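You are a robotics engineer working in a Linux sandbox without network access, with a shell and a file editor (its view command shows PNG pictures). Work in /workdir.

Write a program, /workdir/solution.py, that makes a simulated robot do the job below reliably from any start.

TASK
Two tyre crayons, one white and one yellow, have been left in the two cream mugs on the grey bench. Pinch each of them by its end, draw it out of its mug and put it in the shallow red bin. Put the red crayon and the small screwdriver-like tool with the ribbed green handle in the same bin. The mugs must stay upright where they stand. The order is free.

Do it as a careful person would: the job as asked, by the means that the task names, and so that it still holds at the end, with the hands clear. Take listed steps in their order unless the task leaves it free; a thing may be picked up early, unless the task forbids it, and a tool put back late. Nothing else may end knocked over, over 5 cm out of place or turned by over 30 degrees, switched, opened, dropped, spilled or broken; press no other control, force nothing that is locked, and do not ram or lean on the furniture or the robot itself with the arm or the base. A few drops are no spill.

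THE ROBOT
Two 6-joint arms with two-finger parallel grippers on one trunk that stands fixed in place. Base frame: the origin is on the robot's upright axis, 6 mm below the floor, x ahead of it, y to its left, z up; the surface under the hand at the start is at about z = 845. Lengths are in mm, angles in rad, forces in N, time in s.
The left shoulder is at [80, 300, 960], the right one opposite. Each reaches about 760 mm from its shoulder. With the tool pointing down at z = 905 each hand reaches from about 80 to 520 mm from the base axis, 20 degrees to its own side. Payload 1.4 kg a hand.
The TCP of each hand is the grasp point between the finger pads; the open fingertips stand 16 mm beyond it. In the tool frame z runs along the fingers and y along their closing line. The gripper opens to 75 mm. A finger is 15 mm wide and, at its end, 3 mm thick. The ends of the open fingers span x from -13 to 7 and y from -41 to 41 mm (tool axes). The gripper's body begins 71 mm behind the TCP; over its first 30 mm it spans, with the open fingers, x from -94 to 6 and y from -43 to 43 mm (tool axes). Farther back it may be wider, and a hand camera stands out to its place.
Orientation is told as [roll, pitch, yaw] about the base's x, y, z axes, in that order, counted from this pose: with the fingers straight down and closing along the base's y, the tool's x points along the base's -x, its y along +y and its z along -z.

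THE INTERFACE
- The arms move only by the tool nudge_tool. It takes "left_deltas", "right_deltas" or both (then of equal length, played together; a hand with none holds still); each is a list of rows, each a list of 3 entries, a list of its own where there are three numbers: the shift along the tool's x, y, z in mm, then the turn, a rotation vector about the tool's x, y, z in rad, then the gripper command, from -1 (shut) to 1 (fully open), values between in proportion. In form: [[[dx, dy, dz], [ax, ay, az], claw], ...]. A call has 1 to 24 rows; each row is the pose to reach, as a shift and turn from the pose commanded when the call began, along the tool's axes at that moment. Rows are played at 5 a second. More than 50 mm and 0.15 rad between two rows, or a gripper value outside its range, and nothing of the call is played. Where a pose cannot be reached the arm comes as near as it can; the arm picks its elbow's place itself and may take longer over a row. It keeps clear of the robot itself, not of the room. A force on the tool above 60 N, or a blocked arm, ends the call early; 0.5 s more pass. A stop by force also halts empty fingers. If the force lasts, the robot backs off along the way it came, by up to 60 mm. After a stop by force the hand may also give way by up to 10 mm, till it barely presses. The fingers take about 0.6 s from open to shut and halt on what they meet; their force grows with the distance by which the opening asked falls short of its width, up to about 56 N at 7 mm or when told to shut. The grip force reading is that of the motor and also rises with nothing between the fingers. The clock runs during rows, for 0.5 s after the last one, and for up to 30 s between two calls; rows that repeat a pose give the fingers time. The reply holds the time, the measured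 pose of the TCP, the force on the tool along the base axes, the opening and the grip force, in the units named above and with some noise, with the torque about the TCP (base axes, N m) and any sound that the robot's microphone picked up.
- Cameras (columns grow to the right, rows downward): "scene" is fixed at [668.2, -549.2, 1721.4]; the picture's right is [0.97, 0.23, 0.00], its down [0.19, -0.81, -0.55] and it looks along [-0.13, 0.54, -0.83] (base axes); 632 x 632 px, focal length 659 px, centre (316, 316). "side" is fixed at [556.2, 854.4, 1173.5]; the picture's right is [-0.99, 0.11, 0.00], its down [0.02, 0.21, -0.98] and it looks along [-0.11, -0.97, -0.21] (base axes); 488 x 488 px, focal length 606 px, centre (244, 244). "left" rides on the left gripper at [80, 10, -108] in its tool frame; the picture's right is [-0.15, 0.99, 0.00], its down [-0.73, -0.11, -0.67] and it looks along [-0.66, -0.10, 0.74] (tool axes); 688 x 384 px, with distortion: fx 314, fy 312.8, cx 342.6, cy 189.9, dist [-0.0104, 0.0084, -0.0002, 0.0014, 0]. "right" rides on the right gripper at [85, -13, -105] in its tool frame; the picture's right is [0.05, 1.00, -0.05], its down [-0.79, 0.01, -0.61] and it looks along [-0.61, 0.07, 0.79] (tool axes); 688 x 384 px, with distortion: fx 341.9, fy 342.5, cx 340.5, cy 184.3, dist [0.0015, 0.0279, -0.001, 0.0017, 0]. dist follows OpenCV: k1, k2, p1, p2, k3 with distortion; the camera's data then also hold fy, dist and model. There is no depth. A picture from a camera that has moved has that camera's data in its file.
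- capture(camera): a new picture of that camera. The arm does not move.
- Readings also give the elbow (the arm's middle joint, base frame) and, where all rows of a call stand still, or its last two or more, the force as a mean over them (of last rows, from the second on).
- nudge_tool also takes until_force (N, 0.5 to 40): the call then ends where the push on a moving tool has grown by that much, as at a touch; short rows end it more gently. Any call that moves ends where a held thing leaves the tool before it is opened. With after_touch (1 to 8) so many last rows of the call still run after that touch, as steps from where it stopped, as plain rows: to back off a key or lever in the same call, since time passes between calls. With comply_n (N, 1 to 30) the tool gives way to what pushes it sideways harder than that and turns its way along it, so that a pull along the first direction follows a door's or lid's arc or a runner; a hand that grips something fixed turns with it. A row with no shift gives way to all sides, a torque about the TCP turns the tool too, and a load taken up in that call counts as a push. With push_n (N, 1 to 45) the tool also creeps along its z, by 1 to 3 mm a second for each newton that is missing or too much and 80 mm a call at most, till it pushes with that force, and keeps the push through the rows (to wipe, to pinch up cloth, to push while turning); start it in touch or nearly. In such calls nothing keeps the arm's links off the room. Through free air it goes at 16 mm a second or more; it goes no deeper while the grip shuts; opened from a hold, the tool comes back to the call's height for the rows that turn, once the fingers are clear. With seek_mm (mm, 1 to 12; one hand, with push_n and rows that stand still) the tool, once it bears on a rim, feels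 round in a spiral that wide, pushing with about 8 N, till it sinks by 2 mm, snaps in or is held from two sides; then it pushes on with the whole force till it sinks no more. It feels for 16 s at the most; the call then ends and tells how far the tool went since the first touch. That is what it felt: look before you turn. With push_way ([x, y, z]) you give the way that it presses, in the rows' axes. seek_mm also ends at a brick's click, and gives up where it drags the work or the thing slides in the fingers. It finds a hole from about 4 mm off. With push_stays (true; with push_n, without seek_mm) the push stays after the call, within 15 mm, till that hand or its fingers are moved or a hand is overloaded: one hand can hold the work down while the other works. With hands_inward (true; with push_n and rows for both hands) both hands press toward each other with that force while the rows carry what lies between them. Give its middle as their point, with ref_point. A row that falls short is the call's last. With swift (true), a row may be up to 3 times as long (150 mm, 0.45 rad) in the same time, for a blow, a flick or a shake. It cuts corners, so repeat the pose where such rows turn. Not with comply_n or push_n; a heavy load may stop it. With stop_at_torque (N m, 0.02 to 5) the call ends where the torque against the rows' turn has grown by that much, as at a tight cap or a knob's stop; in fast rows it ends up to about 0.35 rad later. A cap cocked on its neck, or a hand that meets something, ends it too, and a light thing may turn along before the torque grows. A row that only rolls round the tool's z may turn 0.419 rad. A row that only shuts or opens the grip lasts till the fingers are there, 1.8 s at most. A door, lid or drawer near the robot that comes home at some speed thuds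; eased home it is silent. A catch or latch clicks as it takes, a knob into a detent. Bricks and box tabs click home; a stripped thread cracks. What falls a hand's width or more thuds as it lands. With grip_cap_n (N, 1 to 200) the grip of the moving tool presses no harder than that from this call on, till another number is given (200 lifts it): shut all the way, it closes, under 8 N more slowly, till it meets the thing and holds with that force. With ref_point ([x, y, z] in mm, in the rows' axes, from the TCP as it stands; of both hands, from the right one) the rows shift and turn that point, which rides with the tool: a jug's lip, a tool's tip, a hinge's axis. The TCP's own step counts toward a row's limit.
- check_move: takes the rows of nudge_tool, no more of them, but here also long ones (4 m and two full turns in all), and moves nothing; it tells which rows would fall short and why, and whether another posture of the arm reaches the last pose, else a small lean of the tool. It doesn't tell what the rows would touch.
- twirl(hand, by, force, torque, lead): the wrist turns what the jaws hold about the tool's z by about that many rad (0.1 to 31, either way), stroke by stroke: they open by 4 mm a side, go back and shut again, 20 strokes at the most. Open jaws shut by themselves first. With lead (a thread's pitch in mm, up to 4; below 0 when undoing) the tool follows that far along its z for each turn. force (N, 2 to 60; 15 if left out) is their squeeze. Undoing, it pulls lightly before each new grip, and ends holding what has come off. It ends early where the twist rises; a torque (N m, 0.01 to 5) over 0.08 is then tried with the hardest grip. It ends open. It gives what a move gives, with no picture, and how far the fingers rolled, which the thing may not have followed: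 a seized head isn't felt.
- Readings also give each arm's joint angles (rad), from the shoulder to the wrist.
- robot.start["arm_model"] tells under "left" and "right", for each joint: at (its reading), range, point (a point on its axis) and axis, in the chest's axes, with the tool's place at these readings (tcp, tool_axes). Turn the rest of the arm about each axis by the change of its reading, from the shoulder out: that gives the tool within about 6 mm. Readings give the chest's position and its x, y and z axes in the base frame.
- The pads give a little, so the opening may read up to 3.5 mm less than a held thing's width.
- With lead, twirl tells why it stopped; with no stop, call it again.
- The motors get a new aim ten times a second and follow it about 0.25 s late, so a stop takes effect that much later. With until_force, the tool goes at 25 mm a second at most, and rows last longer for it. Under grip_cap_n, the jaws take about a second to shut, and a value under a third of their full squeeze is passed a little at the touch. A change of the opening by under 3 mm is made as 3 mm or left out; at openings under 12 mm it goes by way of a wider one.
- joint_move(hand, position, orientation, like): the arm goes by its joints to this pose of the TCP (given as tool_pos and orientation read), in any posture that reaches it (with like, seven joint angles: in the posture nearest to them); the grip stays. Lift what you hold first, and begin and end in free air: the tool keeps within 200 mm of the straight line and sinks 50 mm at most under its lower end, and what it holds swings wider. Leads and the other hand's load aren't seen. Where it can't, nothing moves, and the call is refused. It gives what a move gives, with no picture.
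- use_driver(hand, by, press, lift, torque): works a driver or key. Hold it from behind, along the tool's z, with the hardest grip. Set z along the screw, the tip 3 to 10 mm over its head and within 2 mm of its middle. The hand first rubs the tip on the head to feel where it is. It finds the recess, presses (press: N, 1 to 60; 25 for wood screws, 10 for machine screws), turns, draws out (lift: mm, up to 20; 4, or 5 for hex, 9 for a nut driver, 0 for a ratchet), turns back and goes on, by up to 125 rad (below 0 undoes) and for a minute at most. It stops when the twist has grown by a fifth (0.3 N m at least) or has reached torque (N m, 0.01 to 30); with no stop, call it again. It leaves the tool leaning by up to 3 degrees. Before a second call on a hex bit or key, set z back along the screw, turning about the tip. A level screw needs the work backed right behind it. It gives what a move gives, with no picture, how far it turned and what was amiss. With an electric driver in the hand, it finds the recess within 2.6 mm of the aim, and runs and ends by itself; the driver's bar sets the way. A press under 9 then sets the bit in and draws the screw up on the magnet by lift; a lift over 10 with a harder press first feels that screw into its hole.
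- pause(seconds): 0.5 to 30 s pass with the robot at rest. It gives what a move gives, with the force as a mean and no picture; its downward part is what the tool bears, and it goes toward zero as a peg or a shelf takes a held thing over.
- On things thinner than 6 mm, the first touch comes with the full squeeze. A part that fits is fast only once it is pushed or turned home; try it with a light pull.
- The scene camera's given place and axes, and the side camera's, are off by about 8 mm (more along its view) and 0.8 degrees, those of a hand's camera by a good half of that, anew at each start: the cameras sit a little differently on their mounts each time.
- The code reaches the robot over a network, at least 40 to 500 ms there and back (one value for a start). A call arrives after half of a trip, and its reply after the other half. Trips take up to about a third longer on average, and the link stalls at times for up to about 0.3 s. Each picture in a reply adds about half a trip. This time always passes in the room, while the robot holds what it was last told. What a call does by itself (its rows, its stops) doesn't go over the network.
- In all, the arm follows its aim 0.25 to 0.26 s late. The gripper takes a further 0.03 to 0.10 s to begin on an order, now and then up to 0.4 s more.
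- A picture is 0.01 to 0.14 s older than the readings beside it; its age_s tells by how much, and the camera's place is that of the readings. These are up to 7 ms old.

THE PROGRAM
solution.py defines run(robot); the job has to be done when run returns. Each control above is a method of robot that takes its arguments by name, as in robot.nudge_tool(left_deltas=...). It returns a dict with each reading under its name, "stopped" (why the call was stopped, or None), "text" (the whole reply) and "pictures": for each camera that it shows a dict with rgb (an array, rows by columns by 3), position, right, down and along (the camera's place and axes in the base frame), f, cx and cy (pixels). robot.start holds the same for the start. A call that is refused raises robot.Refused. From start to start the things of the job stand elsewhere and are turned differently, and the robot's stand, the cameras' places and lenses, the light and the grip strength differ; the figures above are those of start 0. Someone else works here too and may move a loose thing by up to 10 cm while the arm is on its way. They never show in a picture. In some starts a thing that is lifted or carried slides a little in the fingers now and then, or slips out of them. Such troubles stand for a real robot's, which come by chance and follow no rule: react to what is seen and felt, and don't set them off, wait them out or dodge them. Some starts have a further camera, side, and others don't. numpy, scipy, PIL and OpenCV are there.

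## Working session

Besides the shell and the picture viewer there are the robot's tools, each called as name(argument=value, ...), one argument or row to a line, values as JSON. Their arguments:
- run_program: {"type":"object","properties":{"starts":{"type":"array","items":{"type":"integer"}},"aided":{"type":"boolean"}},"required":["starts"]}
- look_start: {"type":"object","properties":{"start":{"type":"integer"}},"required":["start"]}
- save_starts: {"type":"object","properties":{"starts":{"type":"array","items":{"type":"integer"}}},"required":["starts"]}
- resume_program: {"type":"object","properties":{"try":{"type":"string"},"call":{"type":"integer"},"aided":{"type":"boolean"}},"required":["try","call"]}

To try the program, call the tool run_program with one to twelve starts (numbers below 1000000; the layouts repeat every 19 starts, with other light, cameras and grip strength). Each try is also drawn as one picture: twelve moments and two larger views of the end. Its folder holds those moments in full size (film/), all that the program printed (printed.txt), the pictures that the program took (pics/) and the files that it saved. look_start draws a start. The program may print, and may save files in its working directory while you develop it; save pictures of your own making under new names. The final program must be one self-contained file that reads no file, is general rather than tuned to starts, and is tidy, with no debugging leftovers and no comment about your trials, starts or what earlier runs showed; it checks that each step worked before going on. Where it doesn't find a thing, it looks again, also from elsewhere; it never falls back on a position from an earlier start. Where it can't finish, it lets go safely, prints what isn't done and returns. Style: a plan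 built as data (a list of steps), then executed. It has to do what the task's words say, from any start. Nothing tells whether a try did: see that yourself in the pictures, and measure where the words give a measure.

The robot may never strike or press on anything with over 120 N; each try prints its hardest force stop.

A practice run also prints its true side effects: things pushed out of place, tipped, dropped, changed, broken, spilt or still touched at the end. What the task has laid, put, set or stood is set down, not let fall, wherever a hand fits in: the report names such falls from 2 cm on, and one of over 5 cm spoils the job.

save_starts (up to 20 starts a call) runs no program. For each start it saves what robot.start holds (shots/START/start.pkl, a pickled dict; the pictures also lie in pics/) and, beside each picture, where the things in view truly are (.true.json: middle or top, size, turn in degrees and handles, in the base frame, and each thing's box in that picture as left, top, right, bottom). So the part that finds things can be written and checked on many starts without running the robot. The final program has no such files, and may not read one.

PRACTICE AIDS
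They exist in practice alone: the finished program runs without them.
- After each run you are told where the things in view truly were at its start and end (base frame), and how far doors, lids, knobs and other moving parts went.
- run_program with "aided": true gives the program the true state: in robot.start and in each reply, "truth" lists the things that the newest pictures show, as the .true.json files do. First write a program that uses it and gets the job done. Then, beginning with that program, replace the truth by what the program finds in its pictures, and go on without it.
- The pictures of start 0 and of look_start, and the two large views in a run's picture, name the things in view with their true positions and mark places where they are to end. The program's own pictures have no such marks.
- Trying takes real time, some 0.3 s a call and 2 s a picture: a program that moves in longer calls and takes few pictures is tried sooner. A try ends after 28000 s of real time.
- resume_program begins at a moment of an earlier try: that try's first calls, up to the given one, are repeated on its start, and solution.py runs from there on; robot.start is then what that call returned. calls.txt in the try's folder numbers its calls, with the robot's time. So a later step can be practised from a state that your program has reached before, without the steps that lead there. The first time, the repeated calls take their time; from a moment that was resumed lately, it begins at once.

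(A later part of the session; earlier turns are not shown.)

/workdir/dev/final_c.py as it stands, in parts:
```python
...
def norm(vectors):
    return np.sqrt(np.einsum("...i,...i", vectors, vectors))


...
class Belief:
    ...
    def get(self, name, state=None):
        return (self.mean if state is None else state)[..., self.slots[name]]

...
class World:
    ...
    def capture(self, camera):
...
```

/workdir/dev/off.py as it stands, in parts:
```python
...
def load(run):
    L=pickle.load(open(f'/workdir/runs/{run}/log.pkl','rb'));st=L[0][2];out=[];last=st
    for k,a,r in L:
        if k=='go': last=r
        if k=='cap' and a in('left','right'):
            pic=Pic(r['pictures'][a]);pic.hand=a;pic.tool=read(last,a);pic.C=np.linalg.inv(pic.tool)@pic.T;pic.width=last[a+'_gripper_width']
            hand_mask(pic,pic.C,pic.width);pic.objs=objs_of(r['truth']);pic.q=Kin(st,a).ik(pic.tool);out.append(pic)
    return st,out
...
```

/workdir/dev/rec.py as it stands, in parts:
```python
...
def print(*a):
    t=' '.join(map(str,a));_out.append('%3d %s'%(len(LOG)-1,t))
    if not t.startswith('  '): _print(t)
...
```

View /workdir/dev/b.png

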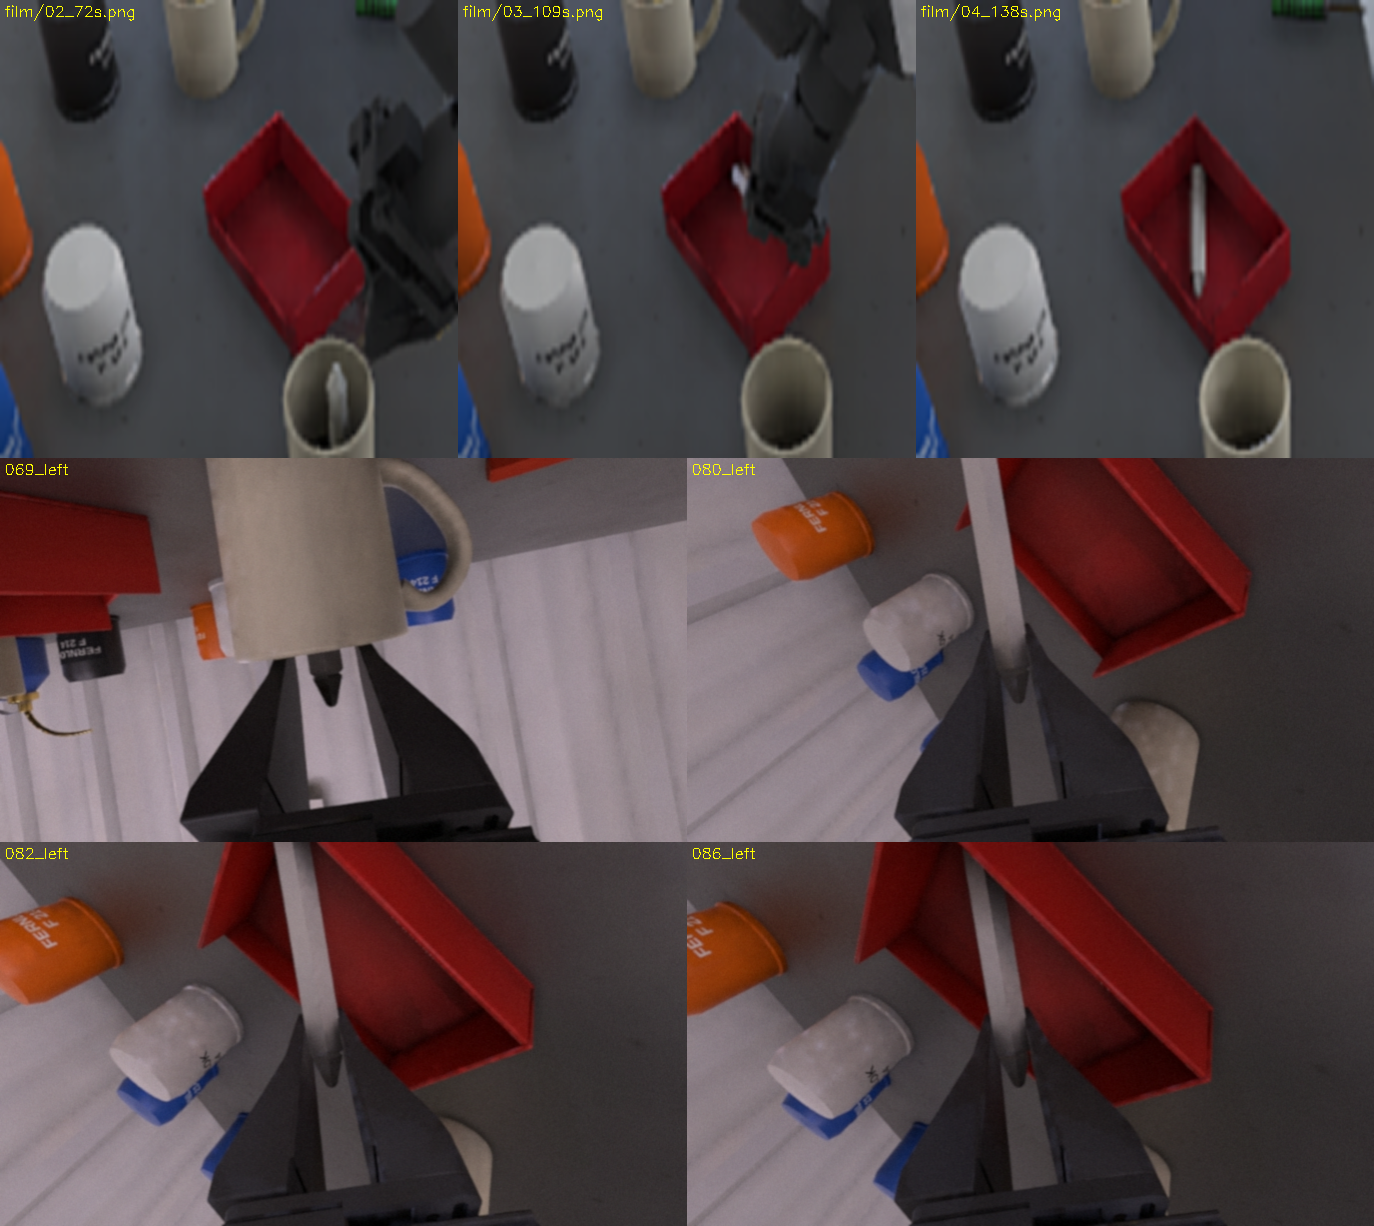

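```bash
cd /workdir && python3 - <<'E'
import cv2,numpy as np,glob
d='runs/044_start1040/'
def box(f):
    im=cv2.imread(f);b,g,r=np.moveaxis(np.log(cv2.GaussianBlur(im,(0,0),1)+8.0),-1,0)
    m=((r-g>.55)&(g-b<.4)).astype(np.uint8);n,l,s,c=cv2.connectedComponentsWithStats(cv2.morphologyEx(m,cv2.MORPH_CLOSE,np.ones((9,9))))
    k=1+s[1:,4].argmax();return im.shape[:2],s[k,:4]
for f in sorted(glob.glob(d+'film/*'))+sorted(glob.glob(d+'pics/*scene.png')):print(f[len(d):],*box(f))
print([f.split('/')[-1] for f in sorted(glob.glob(d+'pics/*.png'))][-36:])
E
tail -50 runs/044_start1040/calls.txt | tr '\n' ';'
```

```text
film/00_0s.png (400, 640) [238 174  71  63]
film/01_32s.png (400, 640) [238 174  71  63]
film/02_72s.png (400, 640) [238 174  68  63]
film/03_109s.png (400, 640) [238 174  71  63]
film/04_138s.png (400, 640) [239 175  71  61]
film/05_196s.png (400, 640) [239 175  71  62]
film/06_225s.png (400, 640) [239 175  71  61]
film/07_300s.png (400, 640) [239 175  71  61]
film/08_371s.png (400, 640) [239 175  71  61]
film/09_421s.png (400, 640) [239 175  71  61]
film/10_486s.png (400, 640) [229 173  68  65]
film/11_488s.png (400, 640) [229 173  68  65]
pics/000_scene.png (632, 632) [187 275 112  99]
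pics/025_scene.png (632, 632) [187 275 112  99]
pics/044_scene.png (632, 632) [187 275 112  99]
pics/101_scene.png (632, 632) [188 276 112  98]
pics/102_scene.png (632, 632) [188 276 112  98]
pics/135_scene.png (632, 632) [188 276 112  98]
pics/138_scene.png (632, 632) [188 276 112  98]
pics/141_scene.png (632, 632) [188 276 112  98]
pics/144_scene.png (632, 632) [188 276 112  98]
pics/151_scene.png (632, 632) [188 276 112  98]
pics/180_scene.png (632, 632) [188 276 112  98]
pics/192_scene.png (632, 632) [188 276 112  98]
pics/245_scene.png (632, 632) [188 276 112  98]
pics/246_scene.png (632, 632) [188 276 112  98]
pics/251_scene.png (632, 632) [188 276 112  98]
pics/280_scene.png (632, 632) [188 276 113  98]
pics/281_scene.png (632, 632) [188 276 113  98]
pics/317_scene.png (632, 632) [172 274 108 102]
pics/318_scene.png (632, 632) [172 274 108 102]
pics/319_scene.png (632, 632) [172 274 108 102]
['182_right.png', '184_right.png', '186_right.png', '192_scene.png', '194_right.png', '196_right.png', '198_right.png', '200_right.png', '203_right.png', '205_right.png', '212_right.png', '214_right.png', '219_right.png', '221_right.png', '225_right.png', '245_scene.png', '246_scene.png', '248_right.png', '251_scene.png', '253_right.png', '255_right.png', '257_right.png', '268_right.png', '270_right.png', '274_right.png', '280_scene.png', '281_scene.png', '284_left.png', '286_left.png', '288_left.png', '299_left.png', '301_left.png', '303_left.png', '317_scene.png', '318_scene.png', '319_scene.png']
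234 402.1 s nudge_tool;235 402.3 s capture;236 405.1 s nudge_tool;237 405.3 s capture;238 406.4 s nudge_tool;239 407.3 s nudge_tool;240 409.6 s nudge_tool;241 409.8 s capture;242 410.9 s nudge_tool;243 412.2 s nudge_tool;244 414.7 s nudge_tool;245 419.7 s nudge_tool;246 419.9 s capture;247 421.3 s capture;248 429.6 s nudge_tool;249 430.6 s nudge_tool;250 430.8 s capture;251 433.3 s nudge_tool;252 433.5 s capture;253 436.0 s nudge_tool;254 436.2 s capture;255 437.3 s nudge_tool;256 438.2 s nudge_tool;257 439.1 s nudge_tool;258 440.0 s nudge_tool;259 440.9 s nudge_tool;260 443.0 s nudge_tool;261 445.5 s nudge_tool;262 455.2 s nudge_tool;263 458.3 s nudge_tool;264 458.5 s capture;265 461.3 s nudge_tool;266 461.5 s capture;267 464.0 s nudge_tool;268 464.2 s capture;269 465.5 s nudge_tool;270 466.4 s nudge_tool;271 467.3 s nudge_tool;272 468.2 s nudge_tool;273 469.1 s nudge_tool;274 470.2 s nudge_tool;275 472.2 s nudge_tool;276 474.3 s nudge_tool;277 476.2 s nudge_tool;278 477.5 s nudge_tool;279 480.0 s nudge_tool;280 485.3 s nudge_tool;281 485.5 s capture;282 487.9 s capture;283 488.3 s capture;
```

```bash
cd /workdir && python3 - <<'E'
import cv2,numpy as np,json
d='runs/044_start1040/pics/'
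ims=[]
for f in ['299_left','301_left','303_left']:
    im=cv2.imread(d+f+'.png');cv2.putText(im,f,(4,16),0,.5,(0,255,255));ims.append(im)
    j=json.load(open(d+f+'.json'));print(f,{k:j[k] for k in j if k in('position','along')})
row=[]
for f in ['281_scene','317_scene']:
    c=cv2.imread(d+f+'.png')[240:412,150:322];c=cv2.resize(c,(344,344),interpolation=cv2.INTER_CUBIC);c=cv2.copyMakeBorder(c,0,40,0,0,0);cv2.putText(c,f,(4,16),0,.5,(0,255,255));row.append(c)
ims.append(np.hstack(row))
cv2.imwrite('dev/b.png',np.vstack([np.hstack(ims[:2]),np.hstack(ims[2:])]))
E
sed -n 1,34p solution.py; sed -n 323,416p solution.py; sed -n 1046,1148p solution.py; sed -n 1298,1334p solution.py
```

```text
299_left {'position': [497.3, 122.3, 983.7], 'along': [0.7023, -0.6771, -0.2195]}
301_left {'position': [496.2, 118.7, 939.0], 'along': [0.6931, -0.6703, -0.2652]}
303_left {'position': [498.0, 119.4, 917.8], 'along': [0.691, -0.6728, -0.2645]}
"""Clear three tyre crayons and a valve core driver into the red bin.

The outlines of the things and of the fingers are fitted to every picture, which
tells where the things are and how far the arms' readings are off.  The job itself
is the list of steps that make_plan builds and run executes.

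Units are mm, rad and N.  A pose is a 4 x 4 matrix; most functions also take stacks.
"""
import itertools
from collections import Counter
from contextlib import suppress
from dataclasses import dataclass, field

import cv2
import numpy as np
from scipy import ndimage
from scipy.spatial.transform import Rotation

HANDS = ("left", "right")
IN_MUGS = ("white crayon", "yellow crayon")
ON_BENCH = ("green tool", "red crayon")
X, Y, Z = np.eye(3)
TOOL_DOWN = np.diag([-1.0, 1.0, -1.0])
WORK_AREA = ((220, 900), (-620, 660))   # x and y range of the bench that is searched
START_HEIGHT = 47.0                     # about how far over the bench the hands start
CELL = 10                               # size of a cell in the map of other things
HOVER, NEAR = 70.0, 22.0                # how high over its goal a hand stops to look
FIRM, LIGHT = 22.0, 3.0                 # squeeze to carry a thing, and to let it turn between the pads
APPROACH = 12.0                         # how much wider than a rod the fingers come to it, given the room
THINNEST = 5.5                          # fingers that close farther than this hold no rod
RELEASE = 8.0                           # how far the fingers open to let a thing go
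ATTEMPTS = 9                            # how often the steps for one thing may fail


    def read(self, reply):
        rotation = Rotation.from_euler("xyz", reply[f"{self.name}_orientation"]).as_matrix()
        self.posture = self.backward(pose(rotation @ TOOL_DOWN, reply[f"{self.name}_tool_pos"]))
        self.width, self.angles = reply[f"{self.name}_gripper_width"], reply[f"{self.name}_joint angles"]

    def play(self, aims, openings=None, **options):
        """Sends one row for each aim."""
        openings = np.broadcast_to(self.opening if openings is None else openings, len(aims))
        for first in range(0, len(aims), self.MAX_ROWS):
            batch = slice(first, first + self.MAX_ROWS)
            steps = inverse(self.forward(self.aim)) @ self.forward(np.array(aims[batch]))
            rows = [[step[:3, 3].tolist(), Rotation.from_matrix(step[:3, :3]).as_rotvec().tolist(),
                     float(2 * opening / self.MAX_WIDTH - 1)]
                    for step, opening in zip(steps, openings[batch])]
            reply = self.robot.nudge_tool(**{f"{self.name}_deltas": rows}, **options)
            self.read(reply)
            self.aim, self.opening = aims[batch][-1], openings[batch][-1]
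            if reply["stopped"] or "out of reach" in reply["text"]:
                self.aim, self.astray = self.posture, True
            if self.astray:
                self.anchor()
            if reply["stopped"]:
                raise Trouble(f"the {self.name} arm was stopped: {reply['stopped']}")

    def anchor(self):
        """Gives the arm an absolute aim where it stands, so that rows count from a known pose."""
        tool = self.forward(self.posture)
        orientation = Rotation.from_matrix(tool[:3, :3] @ TOOL_DOWN).as_euler("xyz")
        with suppress(self.robot.Refused):
            reply = self.robot.joint_move(hand=self.name, position=tool[:3, 3].tolist(),
                                          orientation=orientation.tolist(), like=list(self.angles))
            self.aim, self.astray = self.posture, False
            self.read(reply)

    def grip(self, opening, force=200):
        self.play([self.aim] * 2, opening, grip_cap_n=force)

    def lead(self):
        """How far each joint's aim is ahead of it, less the stretch that a nearly straight arm leaves out."""
        ahead, limit = self.aim - self.posture, 2 * self.FRICTION[2]
        return ahead + self.STRETCH * (ahead[2] - np.clip(ahead[2], -limit, limit))

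    def follow(self, postures, pace=30.0, opening=None):
        """Moves through the postures at about pace mm a row, leading each joint by its lag."""
        overstretch = lack(np.asarray(postures)[:, 2:3], self.LOWEST[2] - 0.04)
        path = np.vstack([self.posture, postures - overstretch * self.STRETCH])
        if self.slack(path[1:]).min() < -0.045:
            raise Trouble(f"the {self.name} arm cannot reach that far")
        tools = self.forward(path)
        steps = inverse(tools[:-1]) @ tools[1:]
        lengths = np.maximum(norm(steps[:, :3, 3]), 350 * Rotation.from_matrix(steps[:, :3, :3]).magnitude())
        way = np.concatenate([[0], np.cumsum(lengths + 1e-6)])
        count = int(way[-1] / pace) + 3
        speeds = np.minimum(np.minimum(np.arange(count) + 1, count - np.arange(count)), 3)
        shares = np.concatenate([[0], np.cumsum(speeds)]) / speeds.sum()
        rows = np.stack([np.interp(shares * way[-1], way, joint) for joint in path.T], -1)
        lead = np.clip(self.lead(), -2 * self.FRICTION, 2 * self.FRICTION)
        aims = [self.posture + lead]
        for before, after in zip(rows, rows[1:]):
            wanted = np.sign(after - before) * self.FRICTION
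            lacking = np.where((wanted - lead) * wanted > 0, wanted - lead, 0)
            lead = lead + lacking * ramp(np.abs(after - before), 0, 0.003)
            aims.append(after + lead)
        self.play(aims, opening)

    def settle(self, posture, tolerance=1.0):
        """Works off what friction has left of the way there, mainly with the light wrist joints."""
        goal, ease = self.forward(posture)[:3, 3], np.array([0.3, 0.35, 0.5, 1, 1, 0])
        for _ in range(5):
            places = self.forward(self.posture + 1e-3 * ease * np.eye(7, 6, -1))[:, :3, 3]
            error, slopes = goal - places[0], (places[1:] - places[0]) / 1e-3
            if norm(error) < tolerance or np.abs(self.lead()).max() > 0.035:
                break
            change = ease * (slopes @ np.linalg.solve(slopes.T @ slopes + 50**2 * np.eye(3), error))
            self.play([self.aim + np.clip(change, -0.025, 0.025)])


# ----------------------------------------------------------------------------- pictures
# A tone is brightness, red less green and green less blue, in logarithms and counted from
# the grey of the bench.  A colour gives for each of these where it fades in and out.

ANY = (-9, -8, 8, 9)
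VIVID = ("red", "green", "yellow")
COLOURS = {
    "red": (ANY, (0.4, 0.65, 8, 9), (-9, -8, 0.45, 0.7)),
    "green": (ANY, (-9, -8, -0.25, -0.1), (-0.1, 0.1, 8, 9)),
    "yellow": (ANY, (-0.3, -0.1, 0.35, 0.5), (0.3, 0.6, 8, 9)),
    "brass": (ANY, (-0.1, 0.0, 0.35, 0.5), (0.1, 0.3, 8, 9)),
    "cream": ((-0.4, 0.15, 8, 9), (-0.25, -0.12, 0.15, 0.35), (-0.2, -0.02, 0.3, 0.45)),
    "chalk": ((0.2, 0.45, 8, 9), (-0.25, -0.12, 0.2, 0.45), (-0.35, -0.2, 0.15, 0.35)),
    "white": ((-0.7, -0.2, 8, 9), (-0.25, -0.12, 0.2, 0.45), (-0.35, -0.2, 0.15, 0.35)),
    "black": ((-9, -8, 0.0, 1.2), (-0.5, -0.25, 0.25, 0.6), (-0.6, -0.3, 0.3, 0.6)),
    "grey": ((-0.55, -0.45, 8, 9), (-0.3, -0.2, 0.1, 0.25), (-0.4, -0.3, 0.1, 0.2)),
}
def hand_balls(arm, width):
    """Centres and radii of balls that cover the fingers, open and closed, the gripper body and its camera."""
    finger = Fingers(width).corners(np.array([16.0, 12, 7, 2, -4, -10, -17, -24, -32, -40, -47, -50, -62]))
    closed = Fingers(THINNEST).corners(np.array([16.0, 7, -4]))
    finger = np.vstack([finger, closed, [[1, width / 2 + 1.5, 16], [-80, width / 2 + 22, -49]]])
    fingers = np.vstack([finger, finger * [1, -1, 1]])
    groups = [(fingers, 0.06 * (16 - fingers[:, 2])),
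              (grid([-8, -44, -80], [-44, -15, 15, 44], [-76]), 20),
              (grid([-44], [0], [-115, -170]), 40),
              (np.linspace(arm.camera, [0, 0, -135], 4), 25)]
    return (np.vstack([centres for centres, _ in groups]),
            np.concatenate([np.broadcast_to(radii, len(centres)) for centres, radii in groups]))


def arm_balls(world, hand, postures, width):
    """The same for hand and forearm at the given postures, in the base frame."""
    arm = world.arms[hand]
    centres, radii = hand_balls(arm, width)
    forearm = np.linspace(X, Y, 5) @ arm.joints(postures)
    return (np.concatenate([apply(world.tool(hand, postures), centres), forearm], -2),
            np.append(radii, [55] * 5))


def clutter_gaps(world, centres):
    if world.clutter is None:
        return np.full(centres.shape[:-1], 99.0)
    cells = np.round((centres - [WORK_AREA[0][0], WORK_AREA[1][0], world.bench()]) / CELL).astype(int)
    inside = np.clip(cells, 0, np.array(world.clutter.shape) - 1)
    return world.clutter[tuple(np.moveaxis(inside, -1, 0))] + CELL * norm(cells - inside)


def wall_gap(world, centres, radii):
    """The least gap between the balls and bin or mugs; the fingers may not straddle a wall."""
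    holders, fingers = [thing for thing in world.known() if thing.shape in (BIN, MUG)], radii < 10
    gap = (world.distance(centres[:, ~fingers], holders) - radii[~fingers]).min(1)
    for holder in holders:
        near = norm(centres[:, 0] - world.middle(holder)) < 210
        points = apply(inverse(world.solid(holder)), centres[near][:, fingers])
        either_side = (holder.shape.clearances(points) - radii[fingers]).min(-1).max(0)
        gap[near] = np.minimum(gap[near], either_side)
    return gap


def awkwardness(world, hand, tools, width, rod=None, floor=0.0, margin=0.0):
    """The cost of tool poses for being near the joints' limits or near anything but the rod."""
    postures = world.posture(hand, tools)
    slack = world.arms[hand].slack(postures) - norm((world.tool(hand, postures) - tools)[:, :3, 3]) / 200
    centres, radii = arm_balls(world, hand, postures, width)
    rods = [other for other in world.rods.values() if other in world.known() and other is not rod]
    gap = wall_gap(world, centres, radii) - margin
    rod_gap, clutter_gap, height = ((distances - radii).min(1) for distances in (
        world.distance(centres, rods), clutter_gaps(world, centres), centres[..., 2] - world.bench()))
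    again = sum(np.exp(-((tools - tried)[:, :3, :3]**2).sum((1, 2)) / 0.3) for tried in world.tried)
    return (8 * again + 15 * lack(slack, 0.15) + 1500 * lack(slack, 0.01) + 8 * postures[:, 4]**4
            + 20 * lack(gap, 2.5) + 3 * lack(gap, 4.5) + 0.25 * lack(gap, 12)
            + 20 * lack(height - floor, 1.5) + 0.7 * lack(rod_gap, 2)
            + 0.3 * lack(clutter_gap, 15) + 1.5 * lack(clutter_gap, 0))


def way_out(tool, height):
    """A lift that begins along the pads, so that neither finger sweeps what is between them.

    A tilted hand also backs off, to keep the place in view.
    """
    _, closing, forward = np.moveaxis(tool[..., :3, :3], -1, 0)
    away = unit(Z - forward * ramp(forward[..., 2:], -0.7, -0.45))
    along = unit(away - closing * (away * closing).sum(-1, keepdims=True))
    return min(height, NEAR) * along + max(height - NEAR, 0) * unit(Z - 1.5 * forward)


def way_up(world, hand, tool, lift, pivot=None, wanted=0.0):
    """Tool poses along a lift, pitched up about the pivot as wanted or as the arm's reach needs."""
    arm = world.arms[hand]
    pivot = tool[:3, 3] if pivot is None else pivot
    axis, angles = unit(np.cross(tool[:3, 3] - arm.base, Z)), np.linspace(-0.5, 1.5, 101)
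    ends = shift(lift) @ turn_about(pivot, axis, angles) @ tool
    costs = (lack(arm.slack(world.posture(hand, ends)), min(0.05, norm(lift) / 200))
             + lack(-ends[:, 2, 2], 0.15) + 0.15 * np.abs(angles - wanted))
    angle, shares = angles[costs.argmin()], np.linspace(0, 1, 9)
    return shift(shares[:, None] * lift) @ turn_about(pivot, axis, shares * angle) @ tool


def way_across(world, hand, goal):
    """Postures from the present one to the goal, rising on the way as far as needed."""
    arm, other = world.arms[hand], world.arms[HANDS[hand == "left"]]
    shares = np.linspace(0, 1, 25)[1:, None]
    hump = np.sin(np.pi * shares).clip(0)**0.6 * [0, -1, 0, 0, 0, 0]
    rises = np.arange(0, 0.6, 0.05)
    ways = arm.posture + (goal - arm.posture) * (3 - 2 * shares) * shares**2 + rises[:, None, None] * hump
    centres, radii = arm_balls(world, hand, ways, arm.width)
    for thing in world.known():
        if thing.carrier == hand:
            beads, sizes = thing.shape.beads()
            held = apply(world.tool(hand, ways) @ inverse(world.tool(hand)) @ world.pose(thing), beads)
            centres, radii = np.concatenate([centres, held], -2), np.append(radii, sizes)
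    parked = apply(other.forward(other.posture), grid([-20], [0], [-30, -100, -170]))
    gaps = np.min([world.distance(centres, [thing for thing in world.known() if thing.carrier != hand]),
                   centres[..., 2] - world.bench(), clutter_gaps(world, centres),
                   norm(centres[..., None, :] - parked).min(-1) - 70], 0)
    costs = (lack((gaps - radii).min(-1), 25)**2).mean(1) + 30 * rises + 1e4 * lack(arm.slack(ways).min(1), -0.03)
    return ways[costs.argmin()]


def straight(first, last):
    """Poses on the straight way from one to the other."""
    step = inverse(first) @ last
    vector = np.append(step[:3, 3], Rotation.from_matrix(step[:3, :3]).as_rotvec())
    return first @ twist(np.linspace(0, 1, 9)[1:, None] * vector)


def apart(shape, first, second):
    """How far a shape at one pose is from itself at another."""
    return norm(apply(first - second, np.vstack(shape.parts))).max()


def glide(world, hand, tools, pace=9.0):
    world.arms[hand].follow(world.posture(hand, tools), pace)


def rise(world, hand):
    """Takes the fingers up off what is between them."""
    tool = world.tool(hand)
    near, far = (way_up(world, hand, tool, way_out(tool, height)) for height in (NEAR, HOVER))
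    glide(world, hand, np.concatenate([near, straight(near[-1], far[-1])]), 12)


def park(world, hands=HANDS):
    for hand in hands:
        arm = world.arms[hand]
        if norm(arm.posture - arm.rest) > 0.1:
            arm.follow(way_across(world, hand, arm.rest))


def travel(world, hand, posture, opening=None):
    """Moves one arm through the free air, with the other out of its way."""
    park(world, set(HANDS) - {hand})
    holding = any(thing.carrier == hand for thing in world.known())
    world.arms[hand].follow(way_across(world, hand, posture), opening=None if holding else opening)
```

View /workdir/dev/b.png

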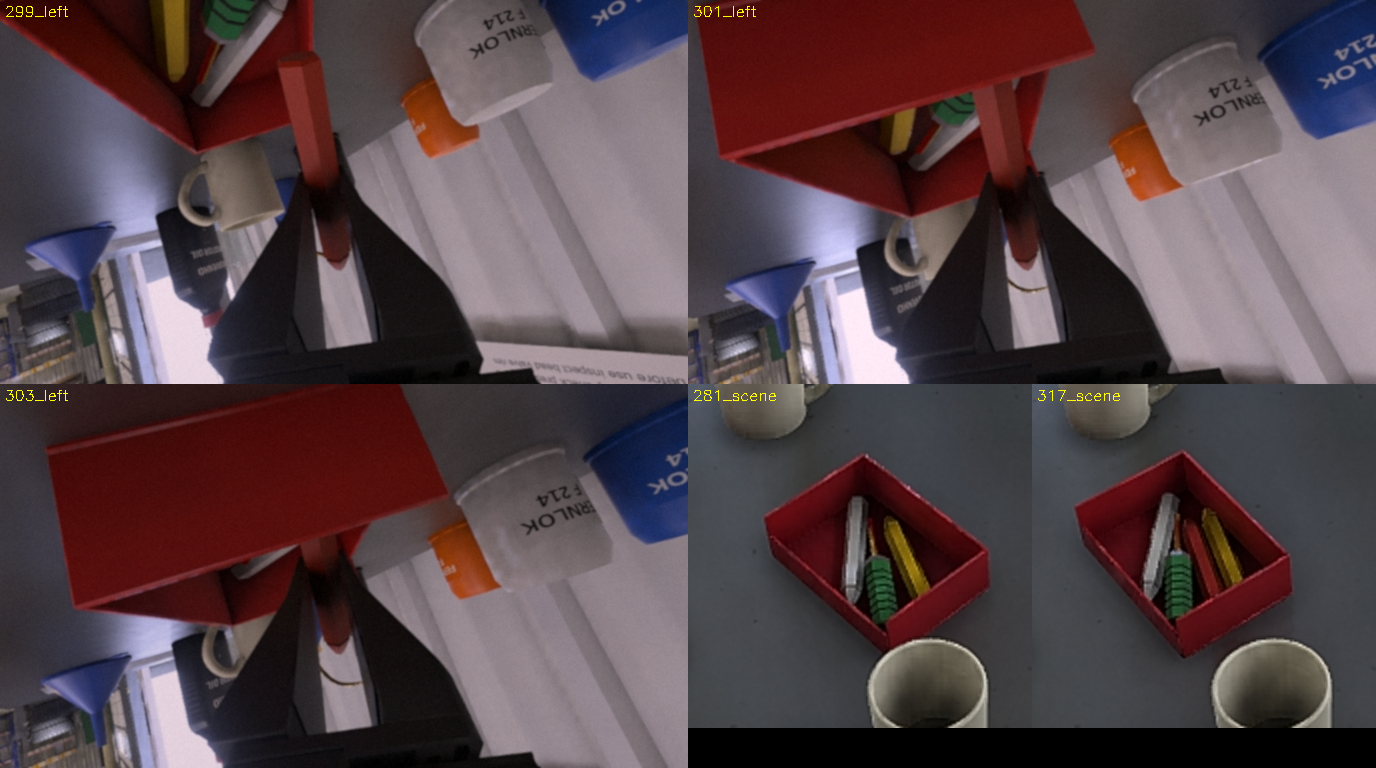

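```bash
cd /workdir && cmp solution.py dev/final_c.py && cat > solution.py <<'E'
def run(robot):
    s = robot.start
    print(s.get("text", "")[:420])
    robot.capture(camera="left")
    robot.capture(camera="scene")
E
```

```text
(no output)
```

resume_program(
  try="044_start1040",
  call=274,
)

```text
start 1040: the program ran to its end; ended at 471 s after 2 calls; force stops 0; side effects: spares11 is still touched; picture: runs/045_start1040/film.png
truly, at the start (base frame, mm): tyre crayon middle [596.0, 336.0, 857.0], turned 102.0 degrees; parts bin middle [591.0, -17.0, 873.0], turned 128.0 degrees; tyre crayon middle [548.0, 174.0, 913.0], turned 153.0 degrees; valve core driver middle [438.0, -251.0, 860.0], turned 169.0 degrees; tyre crayon middle [684.0, -223.0, 908.0], turned -110.0 degrees; mug middle [559.0, 190.0, 896.0], turned 82.0 degrees; mug middle [668.0, -220.0, 896.0], turned -174.0 degrees; funnel middle [544.0, -534.0, 911.0], turned 58.0 degrees; motor oil bottle middle [704.0, -507.0, 960.0], turned 143.0 degrees; brake disc middle [638.0, 596.0, 872.0], turned -49.0 degrees; lid middle [704.0, -507.0, 1064.0], turned 143.0 degrees; oil filter middle [831.0, -216.0, 895.0], turned -100.0 degrees
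truly, at the end (base frame, mm): tyre crayon middle [597.0, 14.0, 897.0], turned -56.0 degrees; parts bin middle [597.0, -16.0, 873.0], turned 125.0 degrees; tyre crayon middle [615.0, -32.0, 859.0], turned 82.0 degrees; valve core driver middle [599.0, -5.0, 862.0], turned -89.0 degrees; tyre crayon middle [571.0, -13.0, 859.0], turned -76.0 degrees; mug middle [559.0, 190.0, 896.0], turned 82.0 degrees; mug middle [668.0, -220.0, 896.0], turned -176.0 degrees; oil filter middle [787.0, 49.0, 895.0], turned -143.0 degrees; oil filter middle [885.0, 129.0, 895.0], turned -115.0 degrees; oil filter middle [912.0, -53.0, 895.0], turned -32.0 degrees; oil filter middle [831.0, -216.0, 895.0], turned -100.0 degrees; oil filter middle [848.0, 282.0, 895.0], turned -86.0 degrees; funnel middle [544.0, -534.0, 911.0], turned 58.0 degrees
time_s: 470.2
left_tool_pos: [593.2, 26.6, 891.0]
left_orientation: [0.153, -0.682, -0.848]
left_force: [2.3, -1.6, 0.9]
left_mean force: [1.6, -1.26, 0.41]
left_wrist_torque: [-0.07, 0.0, 0.0]
left_gripper_width: 15.1
left_finger_force: 7.0
left_joint angles: [0.471, 0.901, 0.0, 0.993, 0.557, 1.484, -0.291]
left_elbow: [262.1, 197.0, 1123.9]
right_tool_pos: [289.1, -303.2, 1076.1]
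right_orientation: [-0.005, -0.815,
```

resume_program(
  try="044_start1040",
  call=277,
)

```text
start 1040: the program ran to its end; ended at 477 s after 2 calls; force stops 0; side effects: spares11 is still touched; picture: runs/046_start1040/film.png
truly, at the start (base frame, mm): tyre crayon middle [596.0, 336.0, 857.0], turned 102.0 degrees; parts bin middle [591.0, -17.0, 873.0], turned 128.0 degrees; tyre crayon middle [548.0, 174.0, 913.0], turned 153.0 degrees; valve core driver middle [438.0, -251.0, 860.0], turned 169.0 degrees; tyre crayon middle [684.0, -223.0, 908.0], turned -110.0 degrees; mug middle [559.0, 190.0, 896.0], turned 82.0 degrees; mug middle [668.0, -220.0, 896.0], turned -174.0 degrees; funnel middle [544.0, -534.0, 911.0], turned 58.0 degrees; motor oil bottle middle [704.0, -507.0, 960.0], turned 143.0 degrees; brake disc middle [638.0, 596.0, 872.0], turned -49.0 degrees; lid middle [704.0, -507.0, 1064.0], turned 143.0 degrees; oil filter middle [831.0, -216.0, 895.0], turned -100.0 degrees
truly, at the end (base frame, mm): tyre crayon middle [621.0, 2.0, 883.0], turned -52.0 degrees; parts bin middle [619.0, -21.0, 873.0], turned 122.0 degrees; tyre crayon middle [641.0, -38.0, 859.0], turned 80.0 degrees; valve core driver middle [625.0, -12.0, 862.0], turned -90.0 degrees; tyre crayon middle [591.0, -19.0, 859.0], turned -75.0 degrees; mug middle [559.0, 190.0, 896.0], turned 82.0 degrees; mug middle [668.0, -220.0, 896.0], turned -176.0 degrees; oil filter middle [787.0, 49.0, 895.0], turned -143.0 degrees; oil filter middle [885.0, 129.0, 895.0], turned -115.0 degrees; oil filter middle [912.0, -53.0, 895.0], turned -32.0 degrees; oil filter middle [831.0, -216.0, 895.0], turned -100.0 degrees; oil filter middle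 [848.0, 282.0, 895.0], turned -86.0 degrees; funnel middle [544.0, -534.0, 911.0], turned 58.0 degrees
time_s: 476.2
left_tool_pos: [615.0, 15.1, 875.7]
left_orientation: [0.164, -0.726, -0.888]
left_force: [-0.7, 0.2, 4.7]
left_wrist_torque: [0.1, 0.02, 0.02]
left_gripper_width: 14.6
left_finger_force: 2.7
left_joint angles: [0.464, 1.002, 0.0, 0.887, 0.52, 1.449, -0.316]
left_elbow: [277.3, 192.0, 1102.0]
right_tool_pos: [289.2, -303.2, 1075.8]
right_orientation: [-0.005, -0.815, 0.0]
right_force: [1.0, 0.2, 1.6]
ri
```

resume_program(
  try="044_start1040",
  call=279,
)

```text
start 1040: the program ran to its end; ended at 481 s after 2 calls; force stops 0; side effects: none; picture: runs/047_start1040/film.png
truly, at the start (base frame, mm): tyre crayon middle [596.0, 336.0, 857.0], turned 102.0 degrees; parts bin middle [591.0, -17.0, 873.0], turned 128.0 degrees; tyre crayon middle [548.0, 174.0, 913.0], turned 153.0 degrees; valve core driver middle [438.0, -251.0, 860.0], turned 169.0 degrees; tyre crayon middle [684.0, -223.0, 908.0], turned -110.0 degrees; mug middle [559.0, 190.0, 896.0], turned 82.0 degrees; mug middle [668.0, -220.0, 896.0], turned -174.0 degrees; funnel middle [544.0, -534.0, 911.0], turned 58.0 degrees; motor oil bottle middle [704.0, -507.0, 960.0], turned 143.0 degrees; brake disc middle [638.0, 596.0, 872.0], turned -49.0 degrees; lid middle [704.0, -507.0, 1064.0], turned 143.0 degrees; oil filter middle [831.0, -216.0, 895.0], turned -100.0 degrees
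truly, at the end (base frame, mm): tyre crayon middle [604.0, -13.0, 859.0], turned -77.0 degrees; parts bin middle [619.0, -21.0, 873.0], turned 122.0 degrees; tyre crayon middle [641.0, -38.0, 859.0], turned 80.0 degrees; valve core driver middle [625.0, -12.0, 862.0], turned -90.0 degrees; tyre crayon middle [586.0, -22.0, 859.0], turned -76.0 degrees; mug middle [559.0, 190.0, 896.0], turned 82.0 degrees; mug middle [668.0, -220.0, 896.0], turned -176.0 degrees; oil filter middle [787.0, 49.0, 895.0], turned -143.0 degrees; oil filter middle [885.0, 129.0, 895.0], turned -115.0 degrees; oil filter middle [912.0, -53.0, 895.0], turned -32.0 degrees; oil filter middle [831.0, -216.0, 895.0], turned -100.0 degrees; oil filter middle [848.0, 282.0, 895.0], turned -86.0 degrees; funnel middle [544.0, -534.0, 911.0], turned 58.0 degrees
time_s: 480.0
left_tool_pos: [593.6, 26.1, 931.9]
left_orientation: [0.16, -0.723, -0.89]
left_force: [5.6, -2.4, -1.5]
left_wrist_torque: [-0.01, -0.07, -0.03]
left_gripper_width: 24.7
left_finger_force: 0.0
left_joint angles: [0.463, 0.852, 0.0, 0.937, 0.625, 1.445, -0.319]
left_elbow: [256.3, 202.0, 1134.0]
right_tool_pos: [289.2, -303.2, 1075.8]
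right_orientation: [-0.005, -0.815, 0.0]
right_force: [1.0, 0.3, 1.6
```

```bash
cd /workdir && cp dev/final_c.py solution.py && cmp solution.py dev/final_c.py && echo restored
```

```text
restored
```

```bash
cd /workdir && cmp solution.py dev/final_c.py && echo same && python3 - <<'E'
import cv2,numpy as np,glob
rows=[]
for r in ['045','046','047']:
    d=f'runs/{r}_start1040/pics/'
    l=cv2.imread(sorted(glob.glob(d+'*left.png'))[-1]);s=cv2.imread(sorted(glob.glob(d+'*scene.png'))[-1])
    c=cv2.resize(s[220:412,160:352],(384,384),interpolation=cv2.INTER_CUBIC)
    im=np.hstack([l,c]);im=(255*(im/255.)**.7).astype(np.uint8);cv2.putText(im,r,(4,16),0,.5,(0,255,255));rows.append(im)
cv2.imwrite('dev/b.png',np.vstack(rows))
E
```

```text
same
```

View /workdir/dev/b.png

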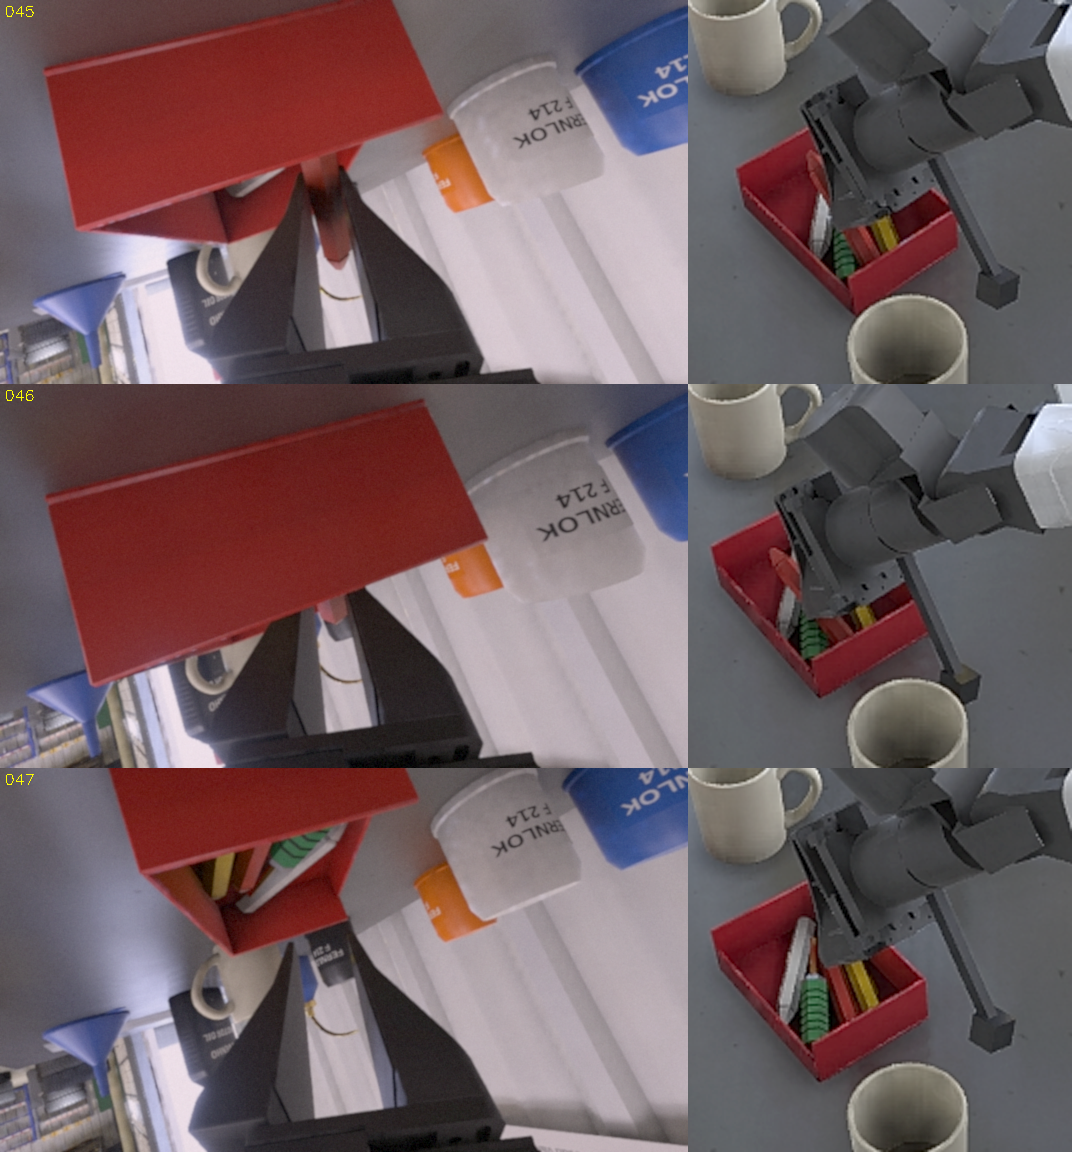

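```bash
cd /workdir && python3 - <<'E'
import cv2,numpy as np,glob,json
def place(f):
    im=cv2.imread(f);b,g,r=np.moveaxis(np.log(cv2.GaussianBlur(im,(0,0),1)+8.0),-1,0)
    m=((r-g>.55)&(g-b<.4)).astype(np.uint8);n,l,s,c=cv2.connectedComponentsWithStats(cv2.morphologyEx(m,cv2.MORPH_CLOSE,np.ones((5,5))))
    k=1+s[1:,4].argmax();x,y,w,h=s[k,:4];j=json.load(open(f[:-4]+'.json'))
    d=np.array(j['along'])+np.array(j['right'])*(x+w/2-j['cx'])/j['f']+np.array(j['down'])*(y+h/2-j['cy'])/j['f']
    p=np.array(j['position']);return (p+d*(865-p[2])/d[2])[:2],np.array([w,h])
out=[]
for d in sorted(glob.glob('runs/0[34]*_start*')):
    fs=sorted(glob.glob(d+'/pics/*_scene.png'),key=lambda f:int(f.split('/')[-1].split('_')[0]))
    if len(fs)<8:continue
    (a,s),(b,t)=place(fs[1]),place(fs[-1]);out.append((round(float(np.linalg.norm(a-b)),1),d[5:],int(np.abs(s-t).max())))
out.sort(reverse=True);print(len(out),'median',np.median([o[0] for o in out]));print(*out[:12],sep='\n')
E
```

```text
48 median 1.15
(48.5, '038_start110', 62)
(28.0, '044_start1040', 4)
(12.9, '041_start1019', 2)
(9.2, '043_start1028', 11)
(8.6, '038_start1009', 4)
(8.5, '038_start1', 1)
(7.9, '041_start1020', 2)
(7.4, '038_start230', 4)
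(7.1, '043_start1032', 1)
(7.1, '040_start239', 6)
(6.1, '038_start211', 1)
(5.7, '043_start1029', 1)
```

```bash
cd /workdir && python3 -m py_compile solution.py && grep -n -i "open(\|truth\|pickle\|imwrite\|DEV\|debug\|earlier" solution.py; grep -n "print(" solution.py; cmp solution.py runs/044_start1046/solution.py && echo "same as last run"
```

```text
1700:            print(f"{step.action.__name__}: {mishap}")
1720:            print(f"Not done: the {rod.name} is not in the bin.")
same as last run
```

```bash
cd /workdir && python3 - <<'E'
import cv2,numpy as np,glob
d='runs/038_start110'
fs=sorted(glob.glob(d+'/pics/*_scene.png'),key=lambda f:int(f.split('/')[-1].split('_')[0]))
cv2.imwrite('dev/b.png',np.hstack([cv2.imread(fs[1]),cv2.imread(fs[-1])]))
E
```

```text
(no output)
```

View /workdir/dev/b.png

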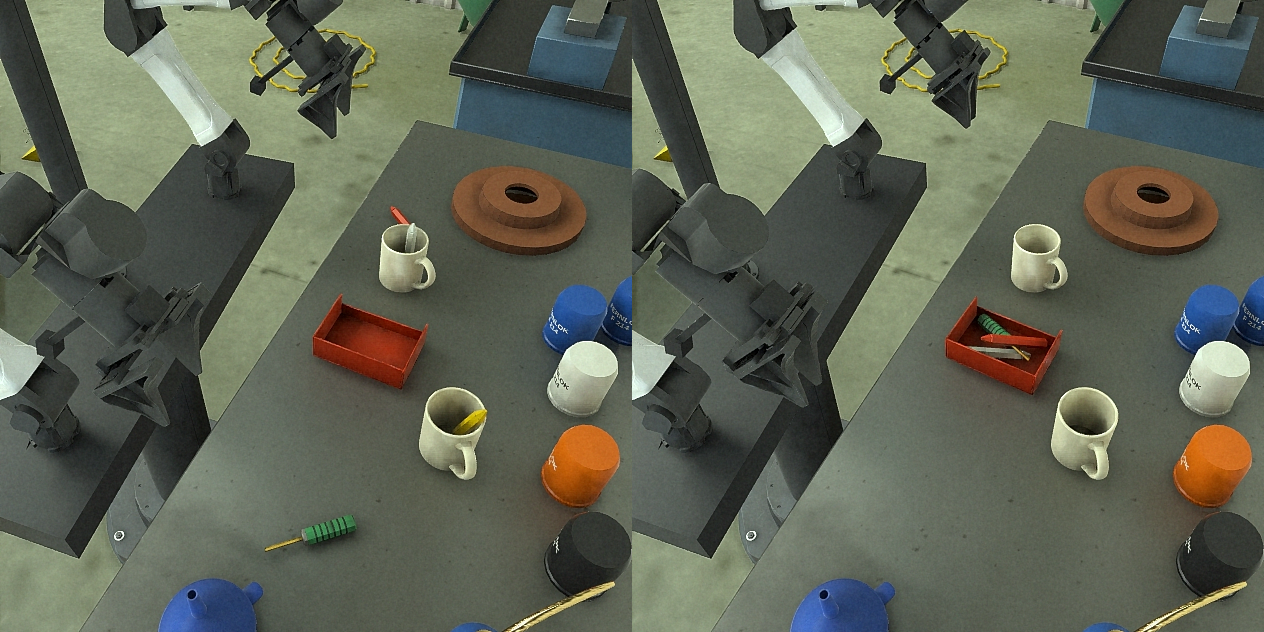

